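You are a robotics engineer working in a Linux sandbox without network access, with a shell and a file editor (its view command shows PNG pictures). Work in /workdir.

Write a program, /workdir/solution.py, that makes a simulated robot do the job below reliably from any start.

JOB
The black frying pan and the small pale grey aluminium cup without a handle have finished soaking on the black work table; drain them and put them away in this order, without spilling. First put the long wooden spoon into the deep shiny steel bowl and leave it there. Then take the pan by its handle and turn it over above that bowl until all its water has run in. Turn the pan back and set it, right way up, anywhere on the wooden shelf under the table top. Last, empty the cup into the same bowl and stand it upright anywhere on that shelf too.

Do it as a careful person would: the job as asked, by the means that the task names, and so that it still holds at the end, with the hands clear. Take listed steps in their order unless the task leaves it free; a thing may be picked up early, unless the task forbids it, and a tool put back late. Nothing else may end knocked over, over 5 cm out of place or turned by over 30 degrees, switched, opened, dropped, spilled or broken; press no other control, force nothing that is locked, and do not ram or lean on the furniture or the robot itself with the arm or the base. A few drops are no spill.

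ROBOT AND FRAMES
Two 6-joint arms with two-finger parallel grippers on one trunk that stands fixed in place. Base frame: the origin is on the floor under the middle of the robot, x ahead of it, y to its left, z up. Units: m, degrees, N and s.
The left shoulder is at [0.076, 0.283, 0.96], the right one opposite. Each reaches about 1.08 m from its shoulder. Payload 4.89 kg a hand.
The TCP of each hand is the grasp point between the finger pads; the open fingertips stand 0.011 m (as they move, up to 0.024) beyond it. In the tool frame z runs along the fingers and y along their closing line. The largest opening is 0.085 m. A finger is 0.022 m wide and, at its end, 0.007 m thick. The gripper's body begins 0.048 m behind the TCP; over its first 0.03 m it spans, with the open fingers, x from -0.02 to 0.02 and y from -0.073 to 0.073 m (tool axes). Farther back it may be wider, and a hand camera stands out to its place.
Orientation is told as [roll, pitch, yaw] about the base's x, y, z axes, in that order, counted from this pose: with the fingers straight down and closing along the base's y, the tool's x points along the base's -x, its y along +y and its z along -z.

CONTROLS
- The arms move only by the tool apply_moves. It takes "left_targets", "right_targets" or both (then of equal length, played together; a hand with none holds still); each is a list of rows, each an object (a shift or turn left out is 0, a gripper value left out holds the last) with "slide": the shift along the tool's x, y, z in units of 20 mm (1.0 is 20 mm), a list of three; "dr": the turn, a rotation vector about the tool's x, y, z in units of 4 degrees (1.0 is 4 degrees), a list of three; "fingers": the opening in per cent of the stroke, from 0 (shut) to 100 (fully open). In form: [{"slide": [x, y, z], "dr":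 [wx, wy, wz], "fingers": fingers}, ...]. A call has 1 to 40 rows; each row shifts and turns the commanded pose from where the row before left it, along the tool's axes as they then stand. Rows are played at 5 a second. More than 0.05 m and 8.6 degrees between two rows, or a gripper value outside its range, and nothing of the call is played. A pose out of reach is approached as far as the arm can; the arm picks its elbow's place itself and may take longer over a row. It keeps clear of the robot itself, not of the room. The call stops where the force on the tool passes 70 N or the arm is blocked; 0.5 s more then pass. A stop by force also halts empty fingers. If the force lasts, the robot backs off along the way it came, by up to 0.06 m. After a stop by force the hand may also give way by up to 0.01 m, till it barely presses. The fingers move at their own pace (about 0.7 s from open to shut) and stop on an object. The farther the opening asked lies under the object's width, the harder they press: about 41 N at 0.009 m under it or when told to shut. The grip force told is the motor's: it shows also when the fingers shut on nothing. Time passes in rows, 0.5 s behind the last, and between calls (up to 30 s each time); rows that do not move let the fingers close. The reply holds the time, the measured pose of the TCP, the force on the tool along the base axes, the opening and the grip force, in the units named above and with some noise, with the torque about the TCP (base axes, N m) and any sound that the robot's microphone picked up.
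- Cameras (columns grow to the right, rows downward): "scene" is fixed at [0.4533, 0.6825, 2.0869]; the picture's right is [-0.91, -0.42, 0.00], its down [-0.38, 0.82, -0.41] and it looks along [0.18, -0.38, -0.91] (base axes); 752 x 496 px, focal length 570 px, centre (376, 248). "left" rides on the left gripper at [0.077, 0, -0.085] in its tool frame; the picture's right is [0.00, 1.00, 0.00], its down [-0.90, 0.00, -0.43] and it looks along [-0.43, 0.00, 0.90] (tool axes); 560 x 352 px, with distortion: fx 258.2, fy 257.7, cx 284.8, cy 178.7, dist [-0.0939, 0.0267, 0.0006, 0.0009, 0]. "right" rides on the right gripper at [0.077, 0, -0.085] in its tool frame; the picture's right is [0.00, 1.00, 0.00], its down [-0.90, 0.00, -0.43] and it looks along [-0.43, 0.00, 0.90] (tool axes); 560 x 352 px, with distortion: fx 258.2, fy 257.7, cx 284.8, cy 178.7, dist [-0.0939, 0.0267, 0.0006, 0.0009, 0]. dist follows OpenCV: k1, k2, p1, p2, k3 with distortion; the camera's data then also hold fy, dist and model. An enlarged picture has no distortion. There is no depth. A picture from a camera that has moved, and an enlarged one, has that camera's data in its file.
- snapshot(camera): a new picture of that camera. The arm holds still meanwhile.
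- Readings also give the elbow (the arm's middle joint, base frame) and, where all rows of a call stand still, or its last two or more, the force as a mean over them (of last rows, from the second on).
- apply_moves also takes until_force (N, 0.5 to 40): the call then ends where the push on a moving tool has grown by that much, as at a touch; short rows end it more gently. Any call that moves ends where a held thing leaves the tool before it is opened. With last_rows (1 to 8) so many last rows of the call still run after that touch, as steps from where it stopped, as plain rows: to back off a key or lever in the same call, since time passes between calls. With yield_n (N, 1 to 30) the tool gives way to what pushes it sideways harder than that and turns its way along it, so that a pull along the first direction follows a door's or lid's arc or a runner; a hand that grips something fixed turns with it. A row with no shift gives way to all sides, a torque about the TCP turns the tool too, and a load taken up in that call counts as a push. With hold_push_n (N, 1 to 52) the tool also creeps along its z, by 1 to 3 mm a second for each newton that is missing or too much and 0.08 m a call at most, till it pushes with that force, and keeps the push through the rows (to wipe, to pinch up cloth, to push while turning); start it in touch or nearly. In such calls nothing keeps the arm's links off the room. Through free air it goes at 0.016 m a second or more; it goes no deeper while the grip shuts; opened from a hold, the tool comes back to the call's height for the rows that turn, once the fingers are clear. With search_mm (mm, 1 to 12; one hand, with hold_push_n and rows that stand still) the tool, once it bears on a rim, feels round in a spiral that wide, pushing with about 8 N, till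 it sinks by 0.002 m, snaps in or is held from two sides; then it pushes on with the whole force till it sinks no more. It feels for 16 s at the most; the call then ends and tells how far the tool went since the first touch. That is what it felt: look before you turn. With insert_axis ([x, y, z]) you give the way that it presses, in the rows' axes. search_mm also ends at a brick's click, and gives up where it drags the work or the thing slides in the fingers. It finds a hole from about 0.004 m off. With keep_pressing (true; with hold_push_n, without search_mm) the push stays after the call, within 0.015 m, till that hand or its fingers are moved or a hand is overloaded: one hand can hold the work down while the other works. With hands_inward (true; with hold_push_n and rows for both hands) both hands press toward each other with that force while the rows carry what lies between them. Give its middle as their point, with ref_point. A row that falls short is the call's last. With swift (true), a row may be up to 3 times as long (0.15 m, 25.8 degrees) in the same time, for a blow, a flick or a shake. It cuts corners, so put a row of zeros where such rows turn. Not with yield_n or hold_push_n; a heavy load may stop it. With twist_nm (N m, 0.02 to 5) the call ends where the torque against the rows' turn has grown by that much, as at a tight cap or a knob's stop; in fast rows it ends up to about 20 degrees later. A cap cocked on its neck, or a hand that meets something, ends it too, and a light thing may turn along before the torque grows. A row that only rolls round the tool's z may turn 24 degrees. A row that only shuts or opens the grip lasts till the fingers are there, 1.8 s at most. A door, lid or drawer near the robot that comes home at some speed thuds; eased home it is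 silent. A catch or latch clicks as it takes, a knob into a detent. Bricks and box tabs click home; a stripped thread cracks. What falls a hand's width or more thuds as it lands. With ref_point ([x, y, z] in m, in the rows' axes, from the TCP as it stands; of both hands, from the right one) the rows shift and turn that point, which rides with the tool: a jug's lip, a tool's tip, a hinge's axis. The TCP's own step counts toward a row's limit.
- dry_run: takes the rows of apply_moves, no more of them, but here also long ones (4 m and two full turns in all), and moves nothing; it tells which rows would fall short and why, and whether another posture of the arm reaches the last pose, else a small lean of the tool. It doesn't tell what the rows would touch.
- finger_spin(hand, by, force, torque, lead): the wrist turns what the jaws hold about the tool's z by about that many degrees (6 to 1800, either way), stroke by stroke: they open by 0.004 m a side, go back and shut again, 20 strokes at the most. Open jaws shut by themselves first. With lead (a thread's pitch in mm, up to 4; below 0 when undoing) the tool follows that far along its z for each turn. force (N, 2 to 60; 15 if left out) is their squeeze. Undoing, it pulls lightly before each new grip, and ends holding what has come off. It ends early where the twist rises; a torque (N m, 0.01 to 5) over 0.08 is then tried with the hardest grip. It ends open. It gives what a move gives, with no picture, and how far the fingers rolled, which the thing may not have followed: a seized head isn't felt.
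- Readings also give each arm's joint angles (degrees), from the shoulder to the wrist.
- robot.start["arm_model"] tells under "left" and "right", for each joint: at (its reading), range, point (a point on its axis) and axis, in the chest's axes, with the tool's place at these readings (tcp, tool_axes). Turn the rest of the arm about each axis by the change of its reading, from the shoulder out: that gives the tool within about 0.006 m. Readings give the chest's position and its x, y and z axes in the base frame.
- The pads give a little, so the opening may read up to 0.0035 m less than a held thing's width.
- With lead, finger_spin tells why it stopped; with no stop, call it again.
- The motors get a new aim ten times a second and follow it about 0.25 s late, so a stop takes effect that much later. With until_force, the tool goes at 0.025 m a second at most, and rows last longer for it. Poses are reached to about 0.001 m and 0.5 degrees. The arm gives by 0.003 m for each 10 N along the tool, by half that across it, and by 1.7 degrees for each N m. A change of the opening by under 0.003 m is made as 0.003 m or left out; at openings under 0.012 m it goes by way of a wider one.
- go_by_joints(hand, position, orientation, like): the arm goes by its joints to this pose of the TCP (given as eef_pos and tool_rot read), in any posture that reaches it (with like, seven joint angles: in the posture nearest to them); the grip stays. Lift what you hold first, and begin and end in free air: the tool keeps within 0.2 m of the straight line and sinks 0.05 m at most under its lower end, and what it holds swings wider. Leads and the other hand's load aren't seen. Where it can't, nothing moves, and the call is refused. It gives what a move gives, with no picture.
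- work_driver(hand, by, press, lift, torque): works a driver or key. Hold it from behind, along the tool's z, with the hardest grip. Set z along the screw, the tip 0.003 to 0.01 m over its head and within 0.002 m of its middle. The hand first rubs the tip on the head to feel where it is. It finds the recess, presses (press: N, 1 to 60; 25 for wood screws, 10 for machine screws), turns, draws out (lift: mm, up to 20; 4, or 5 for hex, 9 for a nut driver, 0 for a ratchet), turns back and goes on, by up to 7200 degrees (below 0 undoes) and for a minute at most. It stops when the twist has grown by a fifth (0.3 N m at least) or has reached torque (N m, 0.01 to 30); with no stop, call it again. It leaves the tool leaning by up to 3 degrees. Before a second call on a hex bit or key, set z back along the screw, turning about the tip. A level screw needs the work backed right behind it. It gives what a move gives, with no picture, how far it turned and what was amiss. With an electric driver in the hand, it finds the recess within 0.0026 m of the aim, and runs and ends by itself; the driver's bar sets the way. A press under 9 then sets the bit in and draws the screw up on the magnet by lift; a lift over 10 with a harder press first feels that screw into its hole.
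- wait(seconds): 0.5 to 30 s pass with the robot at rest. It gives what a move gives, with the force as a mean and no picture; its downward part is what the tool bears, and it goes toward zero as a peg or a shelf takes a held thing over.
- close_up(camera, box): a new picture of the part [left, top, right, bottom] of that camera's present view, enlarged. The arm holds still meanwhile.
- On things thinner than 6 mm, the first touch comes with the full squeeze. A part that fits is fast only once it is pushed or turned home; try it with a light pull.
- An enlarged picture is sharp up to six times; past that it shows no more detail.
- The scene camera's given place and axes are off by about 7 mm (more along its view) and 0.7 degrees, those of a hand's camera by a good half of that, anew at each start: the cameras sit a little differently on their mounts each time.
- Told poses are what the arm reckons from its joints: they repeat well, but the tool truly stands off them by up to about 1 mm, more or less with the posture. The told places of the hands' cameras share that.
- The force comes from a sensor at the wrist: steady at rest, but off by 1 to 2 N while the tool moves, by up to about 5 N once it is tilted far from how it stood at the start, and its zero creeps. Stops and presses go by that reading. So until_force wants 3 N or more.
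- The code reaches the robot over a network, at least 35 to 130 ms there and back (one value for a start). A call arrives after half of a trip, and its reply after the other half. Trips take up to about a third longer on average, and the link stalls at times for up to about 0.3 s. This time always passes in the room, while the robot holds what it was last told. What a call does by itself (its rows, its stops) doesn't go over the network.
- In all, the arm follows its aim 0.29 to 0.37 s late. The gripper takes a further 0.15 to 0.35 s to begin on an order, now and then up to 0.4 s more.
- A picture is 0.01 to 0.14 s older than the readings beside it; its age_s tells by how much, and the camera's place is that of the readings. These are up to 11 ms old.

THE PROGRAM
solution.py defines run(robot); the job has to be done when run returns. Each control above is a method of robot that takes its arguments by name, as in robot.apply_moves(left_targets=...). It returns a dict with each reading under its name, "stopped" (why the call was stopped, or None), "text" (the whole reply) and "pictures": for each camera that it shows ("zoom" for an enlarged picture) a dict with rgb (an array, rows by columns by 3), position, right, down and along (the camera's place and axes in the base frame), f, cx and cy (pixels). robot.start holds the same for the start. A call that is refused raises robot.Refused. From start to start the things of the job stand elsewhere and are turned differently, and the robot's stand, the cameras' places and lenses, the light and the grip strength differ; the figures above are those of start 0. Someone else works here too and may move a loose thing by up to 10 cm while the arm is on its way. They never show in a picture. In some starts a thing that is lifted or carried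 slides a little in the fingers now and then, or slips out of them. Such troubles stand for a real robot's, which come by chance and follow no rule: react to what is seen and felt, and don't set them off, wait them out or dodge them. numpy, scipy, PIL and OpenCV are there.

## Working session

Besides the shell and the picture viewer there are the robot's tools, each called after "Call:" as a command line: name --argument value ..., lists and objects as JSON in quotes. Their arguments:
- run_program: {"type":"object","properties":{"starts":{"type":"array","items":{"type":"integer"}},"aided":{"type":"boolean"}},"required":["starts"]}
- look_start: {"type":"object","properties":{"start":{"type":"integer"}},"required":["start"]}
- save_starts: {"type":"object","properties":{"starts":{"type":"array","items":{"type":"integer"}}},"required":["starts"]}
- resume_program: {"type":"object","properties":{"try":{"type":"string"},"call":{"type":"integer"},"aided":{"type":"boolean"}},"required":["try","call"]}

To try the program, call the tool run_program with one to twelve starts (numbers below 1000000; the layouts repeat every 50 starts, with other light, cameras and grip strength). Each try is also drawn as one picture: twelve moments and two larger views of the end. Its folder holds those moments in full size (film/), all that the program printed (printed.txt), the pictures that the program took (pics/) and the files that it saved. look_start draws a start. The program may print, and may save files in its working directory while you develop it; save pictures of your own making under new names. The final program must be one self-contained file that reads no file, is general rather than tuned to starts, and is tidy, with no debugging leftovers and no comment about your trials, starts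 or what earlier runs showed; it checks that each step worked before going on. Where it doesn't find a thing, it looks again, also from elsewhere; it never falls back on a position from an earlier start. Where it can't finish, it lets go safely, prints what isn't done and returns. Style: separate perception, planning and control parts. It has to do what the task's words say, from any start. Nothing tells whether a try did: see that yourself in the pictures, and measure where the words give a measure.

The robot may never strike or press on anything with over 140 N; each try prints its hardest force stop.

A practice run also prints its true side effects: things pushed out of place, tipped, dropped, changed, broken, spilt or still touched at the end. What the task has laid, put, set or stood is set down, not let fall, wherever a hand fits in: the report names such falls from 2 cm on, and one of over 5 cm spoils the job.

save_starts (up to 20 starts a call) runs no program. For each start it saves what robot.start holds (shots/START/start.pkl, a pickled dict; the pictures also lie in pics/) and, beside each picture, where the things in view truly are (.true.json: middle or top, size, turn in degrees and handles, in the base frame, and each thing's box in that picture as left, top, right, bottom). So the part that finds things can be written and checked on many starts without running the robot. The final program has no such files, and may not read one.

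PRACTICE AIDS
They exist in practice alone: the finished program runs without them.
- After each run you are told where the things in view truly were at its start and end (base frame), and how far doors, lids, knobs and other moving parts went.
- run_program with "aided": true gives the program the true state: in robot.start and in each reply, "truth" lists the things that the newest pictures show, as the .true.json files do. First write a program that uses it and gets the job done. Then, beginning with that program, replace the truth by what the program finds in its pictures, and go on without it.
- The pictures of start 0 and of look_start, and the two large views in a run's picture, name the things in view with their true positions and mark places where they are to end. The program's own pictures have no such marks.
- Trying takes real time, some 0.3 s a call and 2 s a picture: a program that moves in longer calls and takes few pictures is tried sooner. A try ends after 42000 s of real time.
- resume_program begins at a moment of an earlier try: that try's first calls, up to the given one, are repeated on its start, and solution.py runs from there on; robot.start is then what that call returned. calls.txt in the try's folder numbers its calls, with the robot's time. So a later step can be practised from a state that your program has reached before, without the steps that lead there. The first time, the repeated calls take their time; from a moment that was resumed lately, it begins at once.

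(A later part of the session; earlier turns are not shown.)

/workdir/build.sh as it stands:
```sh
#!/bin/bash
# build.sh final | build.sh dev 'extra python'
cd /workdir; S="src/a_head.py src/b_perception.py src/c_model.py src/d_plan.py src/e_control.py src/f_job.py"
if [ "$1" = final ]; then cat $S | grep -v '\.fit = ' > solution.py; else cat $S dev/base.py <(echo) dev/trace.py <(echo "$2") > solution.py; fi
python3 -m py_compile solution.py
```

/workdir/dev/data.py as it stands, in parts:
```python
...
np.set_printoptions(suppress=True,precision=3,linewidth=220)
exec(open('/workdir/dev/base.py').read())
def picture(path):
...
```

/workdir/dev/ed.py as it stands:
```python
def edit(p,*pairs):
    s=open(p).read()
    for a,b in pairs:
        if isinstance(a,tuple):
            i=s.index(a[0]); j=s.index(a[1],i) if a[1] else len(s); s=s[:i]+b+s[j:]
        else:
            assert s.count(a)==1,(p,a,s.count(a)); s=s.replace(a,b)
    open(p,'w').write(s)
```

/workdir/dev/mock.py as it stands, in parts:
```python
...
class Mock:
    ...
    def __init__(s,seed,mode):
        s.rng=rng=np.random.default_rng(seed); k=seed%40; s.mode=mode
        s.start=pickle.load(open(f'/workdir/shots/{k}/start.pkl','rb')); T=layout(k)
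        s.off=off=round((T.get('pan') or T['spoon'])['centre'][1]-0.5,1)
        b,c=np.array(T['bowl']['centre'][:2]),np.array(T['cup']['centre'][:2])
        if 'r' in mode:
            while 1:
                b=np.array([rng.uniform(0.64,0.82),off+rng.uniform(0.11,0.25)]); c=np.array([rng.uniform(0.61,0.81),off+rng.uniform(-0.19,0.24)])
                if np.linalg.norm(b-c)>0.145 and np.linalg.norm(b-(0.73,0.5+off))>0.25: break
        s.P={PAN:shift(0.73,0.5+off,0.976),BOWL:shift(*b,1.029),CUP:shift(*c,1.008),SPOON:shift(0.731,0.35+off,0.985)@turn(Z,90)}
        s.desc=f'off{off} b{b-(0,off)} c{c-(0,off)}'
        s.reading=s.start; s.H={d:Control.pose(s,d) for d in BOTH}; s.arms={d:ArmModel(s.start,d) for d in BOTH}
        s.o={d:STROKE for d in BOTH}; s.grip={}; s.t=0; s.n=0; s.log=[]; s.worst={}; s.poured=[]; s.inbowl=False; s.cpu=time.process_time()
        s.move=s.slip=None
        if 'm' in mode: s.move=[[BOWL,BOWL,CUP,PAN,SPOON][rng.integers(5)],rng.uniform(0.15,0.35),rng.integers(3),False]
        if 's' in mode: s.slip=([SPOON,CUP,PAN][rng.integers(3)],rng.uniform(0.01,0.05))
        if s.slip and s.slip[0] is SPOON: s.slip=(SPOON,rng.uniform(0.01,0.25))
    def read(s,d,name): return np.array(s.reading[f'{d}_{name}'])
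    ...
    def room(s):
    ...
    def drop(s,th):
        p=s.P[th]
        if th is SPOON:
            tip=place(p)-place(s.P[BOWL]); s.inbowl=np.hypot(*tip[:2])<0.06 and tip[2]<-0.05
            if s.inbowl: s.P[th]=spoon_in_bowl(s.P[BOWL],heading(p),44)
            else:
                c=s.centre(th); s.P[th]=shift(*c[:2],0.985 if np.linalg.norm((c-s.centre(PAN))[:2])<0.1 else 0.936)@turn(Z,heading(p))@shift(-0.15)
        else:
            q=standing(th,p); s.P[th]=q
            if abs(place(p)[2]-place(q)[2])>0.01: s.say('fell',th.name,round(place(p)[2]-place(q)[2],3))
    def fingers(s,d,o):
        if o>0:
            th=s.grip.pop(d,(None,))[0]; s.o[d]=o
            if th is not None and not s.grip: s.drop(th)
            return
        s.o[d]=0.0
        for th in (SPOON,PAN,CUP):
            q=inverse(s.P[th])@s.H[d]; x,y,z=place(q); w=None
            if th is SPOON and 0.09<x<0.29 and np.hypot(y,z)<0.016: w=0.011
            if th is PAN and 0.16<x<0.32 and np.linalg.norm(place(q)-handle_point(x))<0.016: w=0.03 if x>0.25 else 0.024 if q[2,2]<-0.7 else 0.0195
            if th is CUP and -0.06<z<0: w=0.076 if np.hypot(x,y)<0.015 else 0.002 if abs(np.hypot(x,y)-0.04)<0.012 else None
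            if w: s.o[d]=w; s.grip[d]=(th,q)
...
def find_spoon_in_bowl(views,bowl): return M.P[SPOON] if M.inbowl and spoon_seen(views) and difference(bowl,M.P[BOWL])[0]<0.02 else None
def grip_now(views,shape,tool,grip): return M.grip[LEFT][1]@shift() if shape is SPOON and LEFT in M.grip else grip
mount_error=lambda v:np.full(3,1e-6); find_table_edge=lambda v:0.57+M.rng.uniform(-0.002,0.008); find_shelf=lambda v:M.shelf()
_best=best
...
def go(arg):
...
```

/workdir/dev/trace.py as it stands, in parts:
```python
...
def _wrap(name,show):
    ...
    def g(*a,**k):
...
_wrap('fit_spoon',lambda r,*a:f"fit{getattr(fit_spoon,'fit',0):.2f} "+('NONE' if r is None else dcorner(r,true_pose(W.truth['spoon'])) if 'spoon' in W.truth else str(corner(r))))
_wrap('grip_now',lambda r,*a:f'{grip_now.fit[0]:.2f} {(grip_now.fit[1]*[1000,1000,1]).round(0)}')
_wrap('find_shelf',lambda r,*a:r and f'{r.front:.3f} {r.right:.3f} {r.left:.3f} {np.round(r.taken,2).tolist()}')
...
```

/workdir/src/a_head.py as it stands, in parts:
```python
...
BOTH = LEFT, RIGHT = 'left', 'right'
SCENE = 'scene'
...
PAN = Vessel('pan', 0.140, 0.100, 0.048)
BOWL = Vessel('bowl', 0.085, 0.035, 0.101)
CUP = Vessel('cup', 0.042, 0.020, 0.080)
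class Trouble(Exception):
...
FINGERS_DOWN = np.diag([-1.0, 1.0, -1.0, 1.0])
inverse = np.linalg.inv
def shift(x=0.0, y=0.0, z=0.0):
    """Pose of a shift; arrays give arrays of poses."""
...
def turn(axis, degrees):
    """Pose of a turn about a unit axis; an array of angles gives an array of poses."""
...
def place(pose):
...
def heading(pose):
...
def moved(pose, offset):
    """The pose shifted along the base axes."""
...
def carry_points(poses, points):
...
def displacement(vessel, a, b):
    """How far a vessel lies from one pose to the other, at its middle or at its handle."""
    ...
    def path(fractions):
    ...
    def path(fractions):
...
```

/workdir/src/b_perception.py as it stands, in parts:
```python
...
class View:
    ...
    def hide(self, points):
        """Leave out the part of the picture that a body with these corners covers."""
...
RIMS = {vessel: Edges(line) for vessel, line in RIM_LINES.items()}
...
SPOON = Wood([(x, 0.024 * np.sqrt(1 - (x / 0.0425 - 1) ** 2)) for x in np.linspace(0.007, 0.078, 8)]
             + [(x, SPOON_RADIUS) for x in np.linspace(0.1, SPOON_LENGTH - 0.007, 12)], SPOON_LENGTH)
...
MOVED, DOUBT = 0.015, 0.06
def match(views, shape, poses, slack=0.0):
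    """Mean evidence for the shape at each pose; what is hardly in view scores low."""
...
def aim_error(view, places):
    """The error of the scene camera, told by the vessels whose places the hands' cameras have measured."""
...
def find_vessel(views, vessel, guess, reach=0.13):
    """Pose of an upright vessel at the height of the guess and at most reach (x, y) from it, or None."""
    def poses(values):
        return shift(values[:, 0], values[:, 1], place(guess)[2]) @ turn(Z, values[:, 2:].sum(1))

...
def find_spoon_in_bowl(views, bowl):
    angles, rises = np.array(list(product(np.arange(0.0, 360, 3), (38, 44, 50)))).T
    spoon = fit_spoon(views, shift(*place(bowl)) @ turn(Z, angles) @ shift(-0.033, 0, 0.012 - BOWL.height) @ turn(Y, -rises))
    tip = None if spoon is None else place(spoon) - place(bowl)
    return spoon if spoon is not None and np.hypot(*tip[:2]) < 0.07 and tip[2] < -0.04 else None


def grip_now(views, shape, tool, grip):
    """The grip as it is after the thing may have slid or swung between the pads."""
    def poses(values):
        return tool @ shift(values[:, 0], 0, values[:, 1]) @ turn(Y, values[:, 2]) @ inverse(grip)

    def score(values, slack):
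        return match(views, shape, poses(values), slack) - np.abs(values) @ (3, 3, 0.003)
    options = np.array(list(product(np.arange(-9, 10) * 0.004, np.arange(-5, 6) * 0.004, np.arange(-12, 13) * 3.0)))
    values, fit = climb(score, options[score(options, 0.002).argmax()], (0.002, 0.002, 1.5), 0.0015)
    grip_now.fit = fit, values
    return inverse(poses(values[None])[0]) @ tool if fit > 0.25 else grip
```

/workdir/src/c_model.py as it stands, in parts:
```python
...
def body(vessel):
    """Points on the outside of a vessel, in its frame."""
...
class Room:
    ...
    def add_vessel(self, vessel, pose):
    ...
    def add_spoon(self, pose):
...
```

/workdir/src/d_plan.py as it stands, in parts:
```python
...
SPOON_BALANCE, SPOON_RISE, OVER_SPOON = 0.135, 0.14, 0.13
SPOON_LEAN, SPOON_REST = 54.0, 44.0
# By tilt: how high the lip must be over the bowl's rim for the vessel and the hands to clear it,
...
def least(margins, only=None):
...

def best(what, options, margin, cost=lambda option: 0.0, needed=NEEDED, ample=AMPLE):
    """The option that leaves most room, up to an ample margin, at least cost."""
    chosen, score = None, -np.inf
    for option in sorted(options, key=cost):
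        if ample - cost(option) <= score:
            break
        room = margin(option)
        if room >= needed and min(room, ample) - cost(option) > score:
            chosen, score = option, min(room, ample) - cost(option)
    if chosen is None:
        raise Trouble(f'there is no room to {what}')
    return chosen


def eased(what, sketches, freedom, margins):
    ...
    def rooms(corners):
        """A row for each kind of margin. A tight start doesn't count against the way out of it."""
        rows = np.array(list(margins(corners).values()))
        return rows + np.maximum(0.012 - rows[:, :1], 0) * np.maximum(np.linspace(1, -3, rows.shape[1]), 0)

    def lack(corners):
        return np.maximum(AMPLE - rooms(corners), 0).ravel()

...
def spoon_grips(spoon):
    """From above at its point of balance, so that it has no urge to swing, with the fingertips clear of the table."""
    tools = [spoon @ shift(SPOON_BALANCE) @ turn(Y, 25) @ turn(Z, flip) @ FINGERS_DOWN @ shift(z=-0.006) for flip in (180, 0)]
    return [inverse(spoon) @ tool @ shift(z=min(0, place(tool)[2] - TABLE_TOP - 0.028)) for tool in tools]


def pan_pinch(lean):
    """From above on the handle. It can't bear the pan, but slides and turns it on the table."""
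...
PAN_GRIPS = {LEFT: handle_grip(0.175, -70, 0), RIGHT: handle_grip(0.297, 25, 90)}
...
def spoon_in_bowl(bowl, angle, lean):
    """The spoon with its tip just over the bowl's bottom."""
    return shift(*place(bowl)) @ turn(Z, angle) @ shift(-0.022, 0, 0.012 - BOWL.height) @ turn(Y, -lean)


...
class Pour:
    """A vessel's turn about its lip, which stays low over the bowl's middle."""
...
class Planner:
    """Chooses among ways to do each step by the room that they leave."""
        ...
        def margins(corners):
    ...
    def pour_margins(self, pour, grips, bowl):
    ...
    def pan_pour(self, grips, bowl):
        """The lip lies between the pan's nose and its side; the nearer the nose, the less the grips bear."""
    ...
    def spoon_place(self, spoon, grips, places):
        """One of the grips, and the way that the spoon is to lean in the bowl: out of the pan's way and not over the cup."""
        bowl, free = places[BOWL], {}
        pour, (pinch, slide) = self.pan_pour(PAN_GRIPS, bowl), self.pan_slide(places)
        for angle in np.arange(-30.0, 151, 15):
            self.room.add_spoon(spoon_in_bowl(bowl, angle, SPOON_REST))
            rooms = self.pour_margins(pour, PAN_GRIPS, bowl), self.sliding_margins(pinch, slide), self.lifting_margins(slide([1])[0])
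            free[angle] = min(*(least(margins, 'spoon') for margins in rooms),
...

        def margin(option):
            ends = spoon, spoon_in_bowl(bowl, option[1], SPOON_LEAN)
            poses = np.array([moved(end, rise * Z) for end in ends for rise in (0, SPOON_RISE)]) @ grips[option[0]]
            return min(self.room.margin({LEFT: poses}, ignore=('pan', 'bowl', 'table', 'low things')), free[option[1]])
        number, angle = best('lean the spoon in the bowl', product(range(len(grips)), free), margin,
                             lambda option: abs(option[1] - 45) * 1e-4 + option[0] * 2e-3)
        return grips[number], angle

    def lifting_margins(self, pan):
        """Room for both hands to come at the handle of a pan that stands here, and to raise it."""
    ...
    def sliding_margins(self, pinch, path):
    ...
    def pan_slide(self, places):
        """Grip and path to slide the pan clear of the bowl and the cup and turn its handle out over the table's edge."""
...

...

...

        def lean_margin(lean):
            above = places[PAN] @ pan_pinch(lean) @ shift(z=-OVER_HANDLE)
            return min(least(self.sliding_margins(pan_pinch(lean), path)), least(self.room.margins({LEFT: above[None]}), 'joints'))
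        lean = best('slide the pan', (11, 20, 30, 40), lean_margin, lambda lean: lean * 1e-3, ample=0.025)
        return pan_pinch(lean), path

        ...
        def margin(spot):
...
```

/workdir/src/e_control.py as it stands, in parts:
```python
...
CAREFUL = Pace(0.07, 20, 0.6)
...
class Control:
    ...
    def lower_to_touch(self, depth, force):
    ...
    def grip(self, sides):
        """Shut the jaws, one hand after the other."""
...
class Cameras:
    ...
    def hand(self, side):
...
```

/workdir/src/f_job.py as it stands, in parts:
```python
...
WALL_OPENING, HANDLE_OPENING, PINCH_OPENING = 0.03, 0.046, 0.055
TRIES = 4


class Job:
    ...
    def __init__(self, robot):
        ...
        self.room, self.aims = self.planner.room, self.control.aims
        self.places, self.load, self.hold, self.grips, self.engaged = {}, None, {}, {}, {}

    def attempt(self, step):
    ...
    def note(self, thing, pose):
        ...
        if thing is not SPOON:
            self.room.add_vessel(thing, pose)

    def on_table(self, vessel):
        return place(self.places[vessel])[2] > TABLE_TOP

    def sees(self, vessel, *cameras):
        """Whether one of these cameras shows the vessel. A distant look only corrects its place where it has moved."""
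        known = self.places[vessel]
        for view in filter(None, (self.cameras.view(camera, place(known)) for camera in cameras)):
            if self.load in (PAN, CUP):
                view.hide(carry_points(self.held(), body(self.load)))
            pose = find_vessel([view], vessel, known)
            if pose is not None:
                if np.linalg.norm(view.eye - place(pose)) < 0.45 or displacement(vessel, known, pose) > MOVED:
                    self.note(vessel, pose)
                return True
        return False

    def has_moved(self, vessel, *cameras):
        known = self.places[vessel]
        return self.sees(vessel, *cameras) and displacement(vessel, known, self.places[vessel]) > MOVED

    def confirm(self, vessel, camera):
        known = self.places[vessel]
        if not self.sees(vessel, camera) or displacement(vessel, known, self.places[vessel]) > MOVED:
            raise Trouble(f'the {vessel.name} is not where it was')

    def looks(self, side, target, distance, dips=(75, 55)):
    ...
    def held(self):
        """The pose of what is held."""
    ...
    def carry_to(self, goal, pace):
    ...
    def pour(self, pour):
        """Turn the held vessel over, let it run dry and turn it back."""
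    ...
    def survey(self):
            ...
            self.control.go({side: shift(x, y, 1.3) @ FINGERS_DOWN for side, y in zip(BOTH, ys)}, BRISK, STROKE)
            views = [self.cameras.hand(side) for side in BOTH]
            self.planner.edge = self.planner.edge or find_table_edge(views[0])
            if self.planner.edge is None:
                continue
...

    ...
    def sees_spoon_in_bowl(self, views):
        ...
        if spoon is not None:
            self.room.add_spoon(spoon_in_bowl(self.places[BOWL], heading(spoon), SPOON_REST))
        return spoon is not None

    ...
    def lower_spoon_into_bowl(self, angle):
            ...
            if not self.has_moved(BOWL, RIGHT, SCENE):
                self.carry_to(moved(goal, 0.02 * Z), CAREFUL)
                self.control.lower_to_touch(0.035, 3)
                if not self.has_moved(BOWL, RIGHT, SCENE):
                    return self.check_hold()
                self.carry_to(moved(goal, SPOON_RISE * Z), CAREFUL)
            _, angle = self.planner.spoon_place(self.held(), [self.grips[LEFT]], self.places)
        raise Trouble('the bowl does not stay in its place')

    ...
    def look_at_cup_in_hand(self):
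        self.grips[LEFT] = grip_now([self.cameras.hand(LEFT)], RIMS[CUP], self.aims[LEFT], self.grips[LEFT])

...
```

```bash
cd /workdir; cat > /tmp/e3.py <<'EOF'
import sys; sys.path.insert(0,'/workdir/dev')
from ed import edit
edit('/workdir/src/b_perception.py',
(('''def grip_now(views, shape, tool, grip):''','''    def poses(values):
        return tool @'''),'''def cup_grip_now(view, tool, grip):
    """The grip as it is after the cup may have slid or swung between the pads."""
'''),
('''match(views, shape, poses(values), slack) - np.abs(values) @ (3, 3, 0.003)''','''match([view], RIMS[CUP], poses(values), slack) - np.abs(values) @ (3, 3, 0.003)'''),
('''    grip_now.fit''','''    cup_grip_now.fit'''),
('''(38, 44, 50)''','''(37, 42, 47)'''))
edit('/workdir/src/d_plan.py',
('SPOON_LEAN, SPOON_REST = 54.0, 44.0','SPOON_LEAN, SPOON_REST = 50.0, 43.0'),
('shift(-0.022, 0, 0.012 - BOWL.height)','shift(-0.032, 0, 0.012 - BOWL.height)'),
(('''    tools = [spoon @ shift(SPOON_BALANCE)''','''    return [inverse(spoon) @ tool'''),
'''    tools = [spoon @ shift(SPOON_BALANCE) @ turn(Y, lean) @ turn(Z, flip) @ FINGERS_DOWN @ shift(z=-0.006)
             for lean, flip in product((25, 10), (180, 0))]
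'''),
(('''            ends = spoon, spoon_in_bowl(bowl, option[1], SPOON_LEAN)''','''            return min(self.room.margin({LEFT: poses}, ignore=('pan', 'bowl', 'table', 'low things'))'''),
'''            ends, grip = (spoon, spoon_in_bowl(bowl, option[1], SPOON_LEAN)), grips[option[0]]
            poses = np.array([spoon @ grip @ shift(z=-SPOON_RISE),
                              *(moved(end, rise * Z) @ grip for end in ends for rise in (0, SPOON_RISE))])
'''),
(('''            return min(least(self.sliding_margins(pan_pinch(lean), path))''','''        return pan_pinch(lean), path'''),
'''            return min(easing(self.sliding_margins(pan_pinch(lean), path)).min(),
                       least(self.room.margins({LEFT: above[None]}), 'joints'))
        lean = best('slide the pan', (11, 20, 30, 40, 0), lean_margin, lambda lean: abs(lean - 11) * 1e-3, 0.004, 0.025)
'''),
('''def best(what,''','''def easing(margins):
    """A row for each kind of margin along a way. A tight start doesn't count against the way out of it."""
    rows = np.array(list(margins.values()))
    return rows + np.maximum(0.012 - rows[:, :1], 0) * np.maximum(np.linspace(1, -3, rows.shape[1]), 0)


def best(what,'''),
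(('''        """A row for each kind of margin. A tight start''','''    def lack(corners):'''),'''        return easing(margins(corners))

'''))
edit('/workdir/src/f_job.py',
('''        self.places, self.load, self.hold, self.grips, self.engaged = {}, None, {}, {}, {}
''','''        self.places, self.scene_places, self.spoon_heading = {}, {}, None
        self.load, self.hold, self.grips, self.engaged = None, {}, {}, {}
'''),
('''            self.room.add_vessel(thing, pose)
''','''            self.room.add_vessel(thing, pose)
        if thing is BOWL and self.spoon_heading is not None:
            self.room.add_spoon(spoon_in_bowl(pose, self.spoon_heading, SPOON_REST))
'''),
(('''        """Whether one of these cameras shows the vessel.''','''    def has_moved'''),
'''        """Whether one of these cameras shows the vessel. A distant look only corrects its place where it has moved."""
        known = self.places[vessel]
        for camera in cameras:
            view = self.cameras.view(camera, place(known))
            if view is None:
                continue
            if self.load in (PAN, CUP):
                view.hide(carry_points(self.held(), body(self.load)))
            pose = find_vessel([view], vessel, known)
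            if pose is None:
                continue
            earlier = [known]
            if camera == SCENE:
                earlier.append(self.scene_places.get(vessel, known))
                self.scene_places[vessel] = pose
            if np.linalg.norm(view.eye - place(pose)) < NEAR or all(displacement(vessel, it, pose) > MOVED for it in earlier):
                self.note(vessel, pose)
            return True
        return False

'''),
('''TRIES = 4
''','''TRIES, NEAR = 4, 0.45
'''),
('''            self.room.add_spoon(spoon_in_bowl(self.places[BOWL], heading(spoon), SPOON_REST))
''','''            self.spoon_heading = heading(spoon)
            self.note(BOWL, self.places[BOWL])
'''),
('''            views = [self.cameras.hand(side) for side in BOTH]
            self.grips[LEFT] = grip_now(views, SPOON, self.aims[LEFT], self.grips[LEFT])
''',''),
('''                self.carry_to(moved(goal, 0.02 * Z), CAREFUL)
                self.control.lower_to_touch(0.035, 3)
''','''                self.carry_to(moved(goal, 0.03 * Z), CAREFUL)
                self.control.lower_to_touch(0.045, 3)
'''),
('''self.planner.spoon_place(self.held(), [self.grips[LEFT]], self.places)''','''self.planner.spoon_place(self.places[SPOON], [self.grips[LEFT]], self.places)'''),
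('''grip_now([self.cameras.hand(LEFT)], RIMS[CUP], self.aims[LEFT], self.grips[LEFT])''','''cup_grip_now(self.cameras.hand(LEFT), self.aims[LEFT], self.grips[LEFT])'''))
edit('/workdir/dev/mock.py',
("def grip_now(views,shape,tool,grip): return M.grip[LEFT][1]@shift() if shape is SPOON and LEFT in M.grip else grip\nmount_error=lambda v:np.full(3,1e-6);","def cup_grip_now(view,tool,grip): return grip\nmount_error=lambda v:np.eye(4); aim_error=lambda v,p:np.eye(4);"),
("np.hypot(y,z)<0.016: w=0.011","np.hypot(y,z)<0.024: w=0.011"),
("        b,c=np.array(T['bowl']['centre'][:2]),np.array(T['cup']['centre'][:2])\n","        b,c=np.array(T['bowl']['centre'][:2]),np.array(T['cup']['centre'][:2])\n        if 'o' in mode: s.off=off=rng.choice([-0.2,-0.1,0.1,0.2,0.3])\n"),
("spoon_in_bowl(s.P[BOWL],heading(p),44)","spoon_in_bowl(s.P[BOWL],heading(p),43)"))
edit('/workdir/dev/trace.py',("_wrap('grip_now',lambda r,*a:f'{grip_now.fit[0]:.2f} {(grip_now.fit[1]*[1000,1000,1]).round(0)}')","_wrap('cup_grip_now',lambda r,*a:f'{cup_grip_now.fit[0]:.2f} {(cup_grip_now.fit[1]*[1000,1000,1]).round(0)}')\n_wrap('aim_error',lambda r,*a:f'{aim_error.fit[0]:.2f} {aim_error.fit[1]}')"))
EOF
python3 /tmp/e3.py; export OMP_NUM_THREADS=1; time python3 dev/mock.py n 0-40 | cut -c1-300
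```

```text
3 FAIL off0.0 b[0.717 0.196] c[ 0.657 -0.13 ] t261 cpu17  #85 noroom empty the cup 0.002 load/spoon 0.002@2/12 | #85 Trouble: there is no room to empty the cup | #131 Not done: empty the cup and stand it on the shelf
24 FAIL off0.0 b[0.689 0.201] c[ 0.751 -0.034] t258 cpu17 load/spoon(0.0, 66) #86 noroom empty the cup 0.002 load/spoon 0.002@2/12 | #86 Trouble: there is no room to empty the cup | #132 Not done: empty the cup and stand it on the shelf
38 of 40
real	3m45.072s
user	7m21.290s
sys	0m0.406s
```

```bash
cd /workdir; sed -i 's/SPOON_LEAN, SPOON_REST = 50.0, 43.0/SPOON_LEAN, SPOON_REST = 50.0, 41.5/' src/d_plan.py; sed -i 's/heading(p),43)/heading(p),41.5)/' dev/mock.py; cat > /tmp/t5.py <<'EOF'
import sys; a=sys.argv[1:]; __name__='x'
exec(open('/workdir/dev/mock.py').read())
_cp=Planner.cup_pour
def cp(s,grips,start,bowl):
    print('spoon',heading(M.P[SPOON]),file=sys.stderr)
    for lip in (-90,90):
        out=[]
        for angle in np.arange(-75.0,76,15):
            m=s.pour_margins(Pour(CUP,lip,angle,angle,125),grips,bowl); k=min(m,key=lambda q:m[q].min()); out.append(f"{angle:.0f}:{k[0][:2]}/{k[1][:5]}{m[k].min()*1000:.0f}@{m[k].argmin()}")
        print(lip,*out,file=sys.stderr)
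    r=_cp(s,grips,start,bowl); print(r,file=sys.stderr); return r
Planner.cup_pour=cp
for k in a: print(go((int(k),'n'))[2])
EOF
OMP_NUM_THREADS=1 python3 /tmp/t5.py 3 24 0 16
```

```text
3 ok off0.0 b[0.717 0.196] c[ 0.657 -0.13 ] t241 cpu12  
24 ok off0.0 b[0.689 0.201] c[ 0.751 -0.034] t239 cpu12  
0 ok off0.0 b[0.679 0.142] c[ 0.671 -0.114] t243 cpu11  
16 ok off0.0 b[0.805 0.246] c[0.671 0.026] t244 cpu10  spoon 59.99999999999996
-90 -75:le/joint-218@11 -60:le/joint-30@11 -45:le/joint18@8 -30:le/bowl22@11 -15:le/bowl22@11 0:le/bowl22@11 15:le/bowl22@11 30:le/itsel-1@0 45:le/itsel-25@0 60:le/joint-277@11 75:le/joint-423@11
90 -75:le/joint-294@11 -60:le/spoon8@0 -45:lo/spoon6@2 -30:lo/spoon3@2 -15:lo/spoon6@2 0:lo/spoon18@1 15:le/bowl22@11 30:le/itsel9@11 45:le/itsel-36@3 60:le/joint-243@11 75:le/itsel-64@0
Pour(vessel=Vessel(name='cup', radius=0.042, foot_radius=0.02, height=0.08), lip=-90, first=np.float64(-15.0), last=np.float64(-15.0), tilt=125)
spoon 44.99999999999995
-90 -75:le/joint-207@11 -60:le/joint-45@11 -45:le/joint15@8 -30:le/bowl22@11 -15:le/bowl22@11 0:le/bowl22@11 15:le/bowl22@11 30:le/itsel-3@0 45:le/itsel-24@0 60:le/joint-284@11 75:le/joint-439@11
90 -75:le/joint-302@11 -60:lo/spoon6@2 -45:lo/spoon3@2 -30:lo/spoon6@2 -15:lo/spoon18@1 0:le/bowl22@11 15:le/bowl22@11 30:le/itsel9@11 45:le/itsel-38@4 60:le/joint-234@11 75:le/itsel-67@0
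Pour(vessel=Vessel(name='cup', radius=0.042, foot_radius=0.02, height=0.08), lip=-90, first=np.float64(0.0), last=np.float64(0.0), tilt=125)
spoon 45.00000000000017
-90 -75:le/joint-240@11 -60:le/joint-7@8 -45:le/bowl22@11 -30:le/bowl22@11 -15:le/bowl22@11 0:le/bowl22@11 15:le/bowl22@11 30:le/itsel-16@0 45:le/itsel-40@0 60:le/joint-309@11 75:le/joint-369@11
90 -75:le/itsel5@0 -60:lo/spoon6@2 -45:lo/spoon3@2 -30:lo/spoon6@2 -15:lo/spoon18@1 0:le/bowl22@11 15:le/bowl22@11 30:le/itsel-5@0 45:le/joint-328@11 60:le/itsel-72@2 75:le/itsel-55@0
Pour(vessel=Vessel(name='cup', radius=0.042, foot_radius=0.02, height=0.08), lip=-90, first=np.float64(-15.0), last=np.float64(-15.0), tilt=125)
spoon 59.99999999999999
-90 -75:le/spoon-27@11 -60:le/joint-358@11 -45:le/joint11@8 -30:le/bowl22@11 -15:le/bowl22@11 0:le/bowl22@11 15:le/bowl22@11 30:le/itsel17@1 45:le/itsel-22@0 60:le/itsel-42@1 75:le/joint-317@11
90 -75:le/joint-296@11 -60:le/spoon8@0 -45:lo/spoon6@2 -30:lo/spoon3@2 -15:lo/spoon6@2 0:lo/spoon18@1 15:le/bowl22@11 30:le/itsel19@11 45:le/itsel-15@1 60:le/joint-309@11 75:le/itsel-51@0
Pour(vessel=Vessel(name='cup', radius=0.042, foot_radius=0.02, height=0.08), lip=-90, first=np.float64(0.0), last=np.float64(0.0), tilt=125)
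```

```bash
cd /workdir; cat > /tmp/t6.py <<'EOF'
import sys; a=sys.argv[1:]; __name__='x'
exec(open('/workdir/dev/mock.py').read())
class Stop(BaseException): pass
def sp(s,spoon,grips,places):
    bowl=places[BOWL]; pour,(pinch,slide)=s.pan_pour(PAN_GRIPS,bowl),s.pan_slide(places); print(pour.lip,pour.first,pour.last,pour.tilt,file=sys.stderr); out=[]
    for angle in np.arange(-30.0,151,15):
        s.room.add_spoon(spoon_in_bowl(bowl,angle,SPOON_REST))
        rooms=s.pour_margins(pour,PAN_GRIPS,bowl),s.sliding_margins(pinch,slide),s.lifting_margins(slide([1])[0])
        r=[least(m,'spoon') for m in rooms]; m=rooms[0]['load','spoon']
        out.append(f"{angle:.0f}:{r[0]*1000:.0f}@{m.argmin()},{min(r[1:])*1000:.0f}")
    print(*out,file=sys.stderr); raise Stop
Planner.spoon_place=sp
for k in a:
    try: go((int(k),'n'))
    except Stop: pass
EOF
OMP_NUM_THREADS=1 python3 /tmp/t6.py 3 24 0 16 32 36 25
```

```text
53 248 300 132
-30:0@3,121 -15:-4@2,126 0:-4@2,129 15:3@4,120 30:13@5,103 45:22@6,85 60:25@8,55 75:26@9,33 90:26@11,14 105:23@12,13 120:37@12,19 135:61@10,31 150:65@10,31
46 248 290 120
-30:5@4,120 -15:-5@5,123 0:-1@4,122 15:10@5,115 30:19@6,96 45:25@8,78 60:26@10,46 75:24@12,21 90:35@12,7 105:54@12,12 120:62@12,5 135:64@9,21 150:64@9,7
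46 248 280 120
-30:3@3,116 -15:-4@5,121 0:0@5,119 15:13@5,112 30:22@7,95 45:26@9,75 60:26@11,28 75:29@12,7 90:49@12,7 105:60@12,5 120:63@9,-18 135:64@9,6 150:64@9,8
46 248 300 132
-30:-1@4,105 -15:-2@4,112 0:-0@4,118 15:6@4,120 30:16@5,117 45:23@7,87 60:27@8,47 75:25@10,30 90:22@12,30 105:27@12,20 120:49@12,35 135:63@9,50 150:64@8,59
60 248 280 105
-30:5@4,119 -15:2@4,125 0:-0@6,132 15:1@5,131 30:12@5,126 45:22@8,102 60:26@11,65 75:27@12,42 90:42@12,18 105:54@12,-4 120:61@12,6 135:64@10,22 150:64@10,36
53 248 280 120
-30:-1@4,107 -15:-5@3,106 0:-4@3,107 15:7@4,104 30:18@6,88 45:25@8,55 60:26@10,13 75:25@12,5 90:39@12,5 105:56@12,-20 120:62@10,-21 135:65@10,-12 150:65@5,-6
46 248 300 120
-30:5@4,109 -15:-1@4,110 0:-3@4,112 15:9@4,105 30:17@5,90 45:23@7,57 60:26@9,17 75:25@11,7 90:26@12,7 105:42@12,-16 120:57@12,-24 135:63@9,-8 150:64@9,-6
```

```bash
cd /workdir; cat > /tmp/e4.py <<'EOF'
import sys; sys.path.insert(0,'/workdir/dev')
from ed import edit
edit('/workdir/src/d_plan.py',
("for angle in np.arange(-30.0, 151, 15):\n            self.room.add_spoon","for angle in np.arange(20.0, 91, 10):\n            self.room.add_spoon"),
("lambda option: abs(option[1] - 45) * 1e-4 + option[0] * 2e-3)","lambda option: abs(option[1] - 50) * 1e-4 + option[0] * 2e-3, ample=0.025)"))
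EOF
python3 /tmp/e4.py; export OMP_NUM_THREADS=1; time python3 dev/mock.py n 0-40 | cut -c1-300; ./build.sh final; wc -l solution.py; python3 -m pyflakes solution.py 2>&1 | head
```

```text
40 of 40
1642 solution.py
python3.13: No module named pyflakes
real	3m30.485s
user	6m51.904s
sys	0m0.408s
```

```bash
cd /workdir; export OMP_NUM_THREADS=1; (nice python3 dev/mock.py roq 500-600 > /tmp/o1.txt 2>&1; nice python3 dev/mock.py m 200-400 > /tmp/m2.txt 2>&1; nice python3 dev/mock.py s 400-480 > /tmp/s2.txt 2>&1) > /dev/null 2>&1 &
```

```text
(no output)
```

Call:
run_program --starts '[82,76,53,60,63,71,83,87,79,85]'

```text
start 82: the program ran to its end; ended at 279 s after 101 calls; force stops 0; side effects: none; picture: runs/027_start82/film.png
truly, at the start (base frame, m): wooden spoon middle [0.731, 0.7, 0.984], turned -90.0 degrees; deep steel bowl middle [0.79, 0.426, 0.978], turned 76.0 degrees; frying pan middle [0.818, 0.7, 0.971], turned 0.0 degrees; aluminium cup middle [0.666, 0.182, 0.968], turned 175.0 degrees
truly, at the end (base frame, m): wooden spoon middle [0.837, 0.48, 1.035], turned -130.0 degrees; deep steel bowl middle [0.79, 0.425, 0.978], turned 76.0 degrees; frying pan middle [0.757, 0.421, 0.468], turned -136.0 degrees; work table shelf top [1.0, 0.79, 0.425], turned -90.0 degrees; aluminium cup middle [0.79, 0.698, 0.465], turned 159.0 degrees; walnut middle [0.905, 0.986, 0.445], turned 97.0 degrees; walnut middle [0.945, 0.977, 0.445], turned 147.0 degrees; walnut middle [0.976, 0.982, 0.445], turned 81.0 degrees; walnut middle [0.999, 0.963, 0.445], turned 63.0 degrees; walnut middle [0.967, 1.009, 0.459], turned 164.0 degrees; red basket middle [0.97, 1.03, 0.46], turned -90.0 degrees; walnut middle [1.013, 1.005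, 0.445], turned 45.0 degrees; walnut middle [1.034, 0.985, 0.445], turned -135.0 degrees
truly, parts that move: cherry stoner plunger slides from 0 (shut) to 22 (open) mm: -0 at the start, -0 to -0 on the way, -0 at the end; press lever turns from 0 (shut) to 62 (open) degrees: 0 at the start, 0 to 0 on the way, 0 at the end; nutcracker lever turns from 0 (shut) to 80 (open) degrees: 0 at the start, 0 to 0 on the way, 0 at the end
Done: the spoon is in the bowl, and the pan and the cup stand drained on the shelf.

start 76: the program ran to its end; ended at 270 s after 102 calls; force stops 0; side effects: none; picture: runs/027_start76/film.png
truly, at the start (base frame, m): wooden spoon middle [0.731, 0.5, 0.984], turned -90.0 degrees; deep steel bowl middle [0.718, 0.216, 0.978], turned 177.0 degrees; frying pan middle [0.818, 0.5, 0.971], turned 0.0 degrees; aluminium cup middle [0.684, 0.064, 0.968], turned 102.0 degrees
truly, at the end (base frame, m): wooden spoon middle [0.771, 0.272, 1.032], turned -134.0 degrees; deep steel bowl middle [0.72, 0.218, 0.978], turned 180.0 degrees; frying pan middle [0.77, 0.223, 0.468], turned -149.0 degrees; work table shelf top [1.0, 0.59, 0.425], turned -90.0 degrees; aluminium cup middle [0.788, 0.466, 0.465], turned 88.0 degrees; walnut middle [0.945, 0.778, 0.445], turned 147.0 degrees; walnut middle [0.976, 0.783, 0.445], turned 81.0 degrees; walnut middle [0.999, 0.763, 0.445], turned 63.0 degrees; red basket middle [0.97, 0.83, 0.46], turned -90.0 degrees
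truly, parts that move: cherry stoner plunger slides from 0 (shut) to 22 (open) mm: -0 at the start, -0 to -0 on the way, -0 at the end; press lever turns from 0 (shut) to 62 (open) degrees: 0 at the start, 0 to 0 on the way, 0 at the end; nutcracker lever turns from 0 (shut) to 80 (open) degrees: 0 at the start, 0 to 0 on the way, 0 at the end
Done: the spoon is in the bowl, and the pan and the cup stand drained on the shelf.

start 53: the program ran to its end; ended at 639 s after 212 calls; force stops 0; side effects: none; picture: runs/027_start53/film.png
truly, at the start (base frame, m): wooden spoon middle [0.731, 0.5, 0.984], turned -90.0 degrees; deep steel bowl middle [0.717, 0.196, 0.978], turned 155.0 degrees; frying pan middle [0.818, 0.5, 0.971], turned 0.0 degrees; aluminium cup middle [0.657, -0.13, 0.968], turned 71.0 degrees
truly, at the end (base frame, m): wooden spoon middle [0.753, 0.26, 1.032], turned -118.0 degrees; deep steel bowl middle [0.718, 0.195, 0.978], turned 154.0 degrees; frying pan middle [0.771, 0.244, 0.468], turned -151.0 degrees; work table shelf top [1.0, 0.59, 0.425], turned -90.0 degrees; aluminium cup middle [0.782, 0.495, 0.465], turned 53.0 degrees; walnut middle [0.904, 0.786, 0.445], turned 97.0 degrees; walnut middle [0.945, 0.777, 0.445], turned 147.0 degrees; walnut middle [0.93, 0.804, 0.445], turned 177.0 degrees; walnut middle [0.976, 0.782, 0.445], turned 81.0 degrees; walnut middle [0.999, 0.763, 0.445], turned 63.0 degrees; walnut middle [0.967, 0.809, 0.459], turned 164.0 degrees; red basket middle [0.97, 0.83, 0.46], turned -90.0 degrees; walnut middle [1.013, 0.805, 0.445], turned 45.0 degrees; walnut middle [1.034, 0.785, 0.445], turned -135.0 degrees
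truly, parts that move: cherry stoner plunger slides from 0 (shut) to 22 (open) mm: -0 at the start, -0 to -0 on the way, -0 at the end; press lever turns from 0 (shut) to 62 (open) degrees: 0 at the start, 0 to 0 on the way, 0 at the end; nutcracker lever turns from 0 (shut) to 80 (open) degrees: 0 at the start, 0 to 0 on the way, 0 at the end
Trouble: stopped in row 23 (right hand): the held thing left the tool; the commanded pose is now the measured one
Trouble: stopped in row 10 (right hand): the held thing left the tool; the commanded pose is now the measured one
Trouble: stopped in row 17 (right hand): the held thing left the tool; the commanded pose is now the measured one
Done: the spoon is in the bowl, and the pan and the cup stand drained on the shelf.

start 60: the program ran to its end; ended at 286 s after 104 calls; force stops 0; side effects: spilled 9 ml or g; something was spilt; picture: runs/027_start60/film.png
truly, at the start (base frame, m): wooden spoon middle [0.731, 0.5, 0.984], turned -90.0 degrees; deep steel bowl middle [0.723, 0.116, 0.978], turned -163.0 degrees; frying pan middle [0.818, 0.5, 0.971], turned 0.0 degrees; aluminium cup middle [0.685, -0.183, 0.968], turned 173.0 degrees
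truly, at the end (base frame, m): wooden spoon middle [0.767, 0.179, 1.033], turned -126.0 degrees; deep steel bowl middle [0.725, 0.119, 0.978], turned -163.0 degrees; frying pan middle [0.777, 0.234, 0.468], turned -150.0 degrees; work table shelf top [1.0, 0.59, 0.425], turned -90.0 degrees; aluminium cup middle [0.793, 0.477, 0.465], turned 171.0 degrees; walnut middle [0.945, 0.778, 0.445], turned 147.0 degrees; walnut middle [0.976, 0.783, 0.445], turned 81.0 degrees; walnut middle [0.999, 0.763, 0.445], turned 63.0 degrees; red basket middle [0.97, 0.83, 0.46], turned -90.0 degrees; walnut middle [1.013, 0.805, 0.445], turned 45.0 degrees; walnut middle [1.034, 0.786, 0.445], turned -135.0 degrees
truly, parts that move: cherry stoner plunger slides from 0 (shut) to 22 (open) mm: -0 at the start, -0 to -0 on the way, -0 at the end; press lever turns from 0 (shut) to 62 (open) degrees: 0 at the start, 0 to 0 on the way, 0 at the end; nutcracker lever turns from 0 (shut) to 80 (open) degrees: 0 at the start, 0 to 0 on the way, 0 at the end
Done: the spoon is in the bowl, and the pan and the cup stand drained on the shelf.

start 63: the program ran to its end; ended at 284 s after 109 calls; force stops 0; side effects: none; picture: runs/027_start63/film.png
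truly, at the start (base frame, m): wooden spoon middle [0.731, 0.5, 0.984], turned -90.0 degrees; deep steel bowl middle [0.749, 0.221, 0.978], turned -164.0 degrees; frying pan middle [0.818, 0.5, 0.971], turned 0.0 degrees; aluminium cup middle [0.761, 0.004, 0.968], turned -74.0 degrees
truly, at the end (base frame, m): wooden spoon middle [0.785, 0.285, 1.031], turned -119.0 degrees; deep steel bowl middle [0.749, 0.22, 0.978], turned -164.0 degrees; frying pan middle [0.769, 0.219, 0.468], turned -144.0 degrees; work table shelf top [1.0, 0.59, 0.425], turned -90.0 degrees; aluminium cup middle [0.781, 0.469, 0.465], turned -87.0 degrees; walnut middle [0.945, 0.777, 0.445], turned 147.0 degrees; walnut middle [0.976, 0.782, 0.445], turned 81.0 degrees; walnut middle [0.999, 0.763, 0.445], turned 63.0 degrees; red basket middle [0.97, 0.83, 0.46], turned -90.0 degrees
truly, parts that move: cherry stoner plunger slides from 0 (shut) to 22 (open) mm: -0 at the start, -0 to -0 on the way, -0 at the end; press lever turns from 0 (shut) to 62 (open) degrees: 0 at the start, 0 to 0 on the way, 0 at the end; nutcracker lever turns from 0 (shut) to 80 (open) degrees: 0 at the start, 0 to 0 on the way, 0 at the end
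Trouble: the spoon is not where it was
Done: the spoon is in the bowl, and the pan and the cup stand drained on the shelf.

start 71: the program ran to its end; ended at 370 s after 131 calls; force stops 0; side effects: wooden spoon on the floor; spilled 57 ml or g; juice glass was pushed out of place; rack bowl was pushed out of place; frying pan was dropped, not set down; something was spilt; picture: runs/027_start71/film.png
truly, at the start (base frame, m): wooden spoon middle [0.731, 0.5, 0.984], turned -90.0 degrees; deep steel bowl middle [0.672, 0.233, 0.978], turned -10.0 degrees; frying pan middle [0.818, 0.5, 0.971], turned 0.0 degrees; aluminium cup middle [0.629, -0.188, 0.968], turned -2.0 degrees
truly, at the end (base frame, m): wooden spoon middle [0.609, 0.639, 0.012], turned -62.0 degrees; deep steel bowl middle [0.432, 0.553, 0.055], turned -59.0 degrees; frying pan middle [0.689, 0.46, 0.971], turned -147.0 degrees; aluminium cup middle [0.629, -0.188, 0.968], turned -2.0 degrees; tea glass middle [0.968, 0.082, 0.969], turned 179.0 degrees; pomegranate half middle [0.95, -0.026, 0.947], turned -90.0 degrees; pomegranate plate middle [0.95, -0.06, 0.939], turned -90.0 degrees; pomegranate half middle [0.95, -0.094, 0.947], turned -90.0 degrees
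truly, parts that move: cherry stoner plunger slides from 0 (shut) to 22 (open) mm: -0 at the start, -0 to -0 on the way, -0 at the end; nutcracker lever turns from 0 (shut) to 80 (open) degrees: 0 at the start, 0 to 0 on the way, 0 at the end
Trouble: the left arm fell short of its goal
Trouble: stopped in row 29 (right hand): the held thing left the tool; the commanded pose is now the measured one
Trouble: the left arm fell short of its goal
Trouble: the pan is not to be seen
Trouble: the bowl is not to be seen
Not done: drain the pan and set it on the shelf; empty the cup and stand it on the shelf

start 83: the program ran to its end; ended at 268 s after 102 calls; force stops 0; side effects: none; picture: runs/027_start83/film.png
truly, at the start (base frame, m): wooden spoon middle [0.731, 0.6, 0.984], turned -90.0 degrees; deep steel bowl middle [0.77, 0.3, 0.978], turned -90.0 degrees; frying pan middle [0.818, 0.6, 0.971], turned 0.0 degrees; aluminium cup middle [0.624, 0.327, 0.968], turned 99.0 degrees
truly, at the end (base frame, m): wooden spoon middle [0.803, 0.366, 1.034], turned -120.0 degrees; deep steel bowl middle [0.771, 0.301, 0.978], turned -87.0 degrees; frying pan middle [0.766, 0.338, 0.468], turned -150.0 degrees; work table shelf top [1.0, 0.69, 0.425], turned -90.0 degrees; aluminium cup middle [0.782, 0.579, 0.465], turned 83.0 degrees; walnut middle [0.905, 0.886, 0.445], turned 97.0 degrees; walnut middle [0.945, 0.877, 0.445], turned 147.0 degrees; walnut middle [0.976, 0.882, 0.445], turned 81.0 degrees; walnut middle [0.999, 0.863, 0.445], turned 63.0 degrees; walnut middle [0.967, 0.909, 0.459], turned 164.0 degrees; red basket middle [0.97, 0.93, 0.46], turned -90.0 degrees; walnut middle [1.013, 0.905, 0.445], turned 45.0 degrees
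truly, parts that move: cherry stoner plunger slides from 0 (shut) to 22 (open) mm: -0 at the start, -0 to -0 on the way, -0 at the end; press lever turns from 0 (shut) to 62 (open) degrees: 0 at the start, 0 to 0 on the way, 0 at the end; nutcracker lever turns from 0 (shut) to 80 (open) degrees: 0 at the start, 0 to 0 on the way, 0 at the end
Done: the spoon is in the bowl, and the pan and the cup stand drained on the shelf.

start 87: the program ran to its end; ended at 292 s after 117 calls; force stops 0; side effects: none; picture: runs/027_start87/film.png
truly, at the start (base frame, m): wooden spoon middle [0.731, 0.5, 0.984], turned -90.0 degrees; deep steel bowl middle [0.808, 0.212, 0.978], turned -14.0 degrees; frying pan middle [0.818, 0.5, 0.971], turned 0.0 degrees; aluminium cup middle [0.632, 0.033, 0.968], turned 40.0 degrees
truly, at the end (base frame, m): wooden spoon middle [0.856, 0.266, 1.035], turned -130.0 degrees; deep steel bowl middle [0.808, 0.212, 0.978], turned -14.0 degrees; frying pan middle [0.769, 0.225, 0.468], turned -149.0 degrees; work table shelf top [1.0, 0.59, 0.425], turned -90.0 degrees; aluminium cup middle [0.785, 0.468, 0.465], turned 35.0 degrees; walnut middle [0.945, 0.778, 0.445], turned 147.0 degrees; walnut middle [0.976, 0.783, 0.445], turned 81.0 degrees; walnut middle [0.999, 0.763, 0.445], turned 63.0 degrees; red basket middle [0.97, 0.83, 0.46], turned -90.0 degrees
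truly, parts that move: cherry stoner plunger slides from 0 (shut) to 22 (open) mm: -0 at the start, -0 to -0 on the way, -0 at the end; press lever turns from 0 (shut) to 62 (open) degrees: 0 at the start, 0 to 0 on the way, 0 at the end; nutcracker lever turns from 0 (shut) to 80 (open) degrees: 0 at the start, 0 to 0 on the way, 0 at the end
Done: the spoon is in the bowl, and the pan and the cup stand drained on the shelf.

start 79: the program ran to its end; ended at 122 s after 59 calls; force stops 0; side effects: none; picture: runs/027_start79/film.png
truly, at the start (base frame, m): wooden spoon middle [0.731, 0.5, 0.984], turned -90.0 degrees; deep steel bowl middle [0.656, 0.235, 0.978], turned -1.0 degrees; frying pan middle [0.818, 0.5, 0.971], turned 0.0 degrees; aluminium cup middle [0.742, 0.073, 0.968], turned 21.0 degrees
truly, at the end (base frame, m): wooden spoon middle [0.703, 0.288, 1.032], turned -133.0 degrees; deep steel bowl middle [0.655, 0.233, 0.978], turned -1.0 degrees; frying pan middle [0.595, 0.453, 0.971], turned -116.0 degrees; work table shelf top [1.0, 0.59, 0.425], turned -90.0 degrees; aluminium cup middle [0.742, 0.073, 0.968], turned 21.0 degrees; tea glass middle [0.88, 0.06, 0.969], turned -90.0 degrees
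truly, parts that move: cherry stoner plunger slides from 0 (shut) to 22 (open) mm: -0 at the start, -0 to -0 on the way, -0 at the end; nutcracker lever turns from 0 (shut) to 80 (open) degrees: 0 at the start, 0 to 0 on the way, 0 at the end
Trouble: the right hand has no proper hold
Trouble: row 1 steps farther than a row can; nothing moved
Trouble: row 1 steps farther than a row can; nothing moved
Trouble: row 1 steps farther than a row can; nothing moved
Trouble: row 1 steps farther than a row can; nothing moved
Not done: drain the pan and set it on the shelf; empty the cup and stand it on the shelf

start 85: the program ran to its end; ended at 279 s after 104 calls; force stops 0; side effects: none; picture: runs/027_start85/film.png
truly, at the start (base frame, m): wooden spoon middle [0.731, 0.5, 0.984], turned -90.0 degrees; deep steel bowl middle [0.676, 0.153, 0.978], turned -78.0 degrees; frying pan middle [0.818, 0.5, 0.971], turned 0.0 degrees; aluminium cup middle [0.77, -0.01, 0.968], turned -178.0 degrees
truly, at the end (base frame, m): wooden spoon middle [0.723, 0.208, 1.033], turned -129.0 degrees; deep steel bowl middle [0.676, 0.152, 0.978], turned -78.0 degrees; frying pan middle [0.767, 0.228, 0.468], turned -144.0 degrees; work table shelf top [1.0, 0.59, 0.425], turned -90.0 degrees; aluminium cup middle [0.776, 0.478, 0.465], turned 167.0 degrees; walnut middle [0.904, 0.786, 0.445], turned 97.0 degrees; walnut middle [0.945, 0.777, 0.445], turned 147.0 degrees; walnut middle [0.976, 0.782, 0.445], turned 81.0 degrees; walnut middle [0.999, 0.763, 0.445], turned 63.0 degrees; walnut middle [0.967, 0.809, 0.459], turned 164.0 degrees; red basket middle [0.97, 0.83, 0.46], turned -90.0 degrees
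truly, parts that move: cherry stoner plunger slides from 0 (shut) to 22 (open) mm: -0 at the start, -0 to -0 on the way, -0 at the end; nutcracker lever turns from 0 (shut) to 80 (open) degrees: 0 at the start, 0 to 0 on the way, 0 at the end
Done: the spoon is in the bowl, and the pan and the cup stand drained on the shelf.
```

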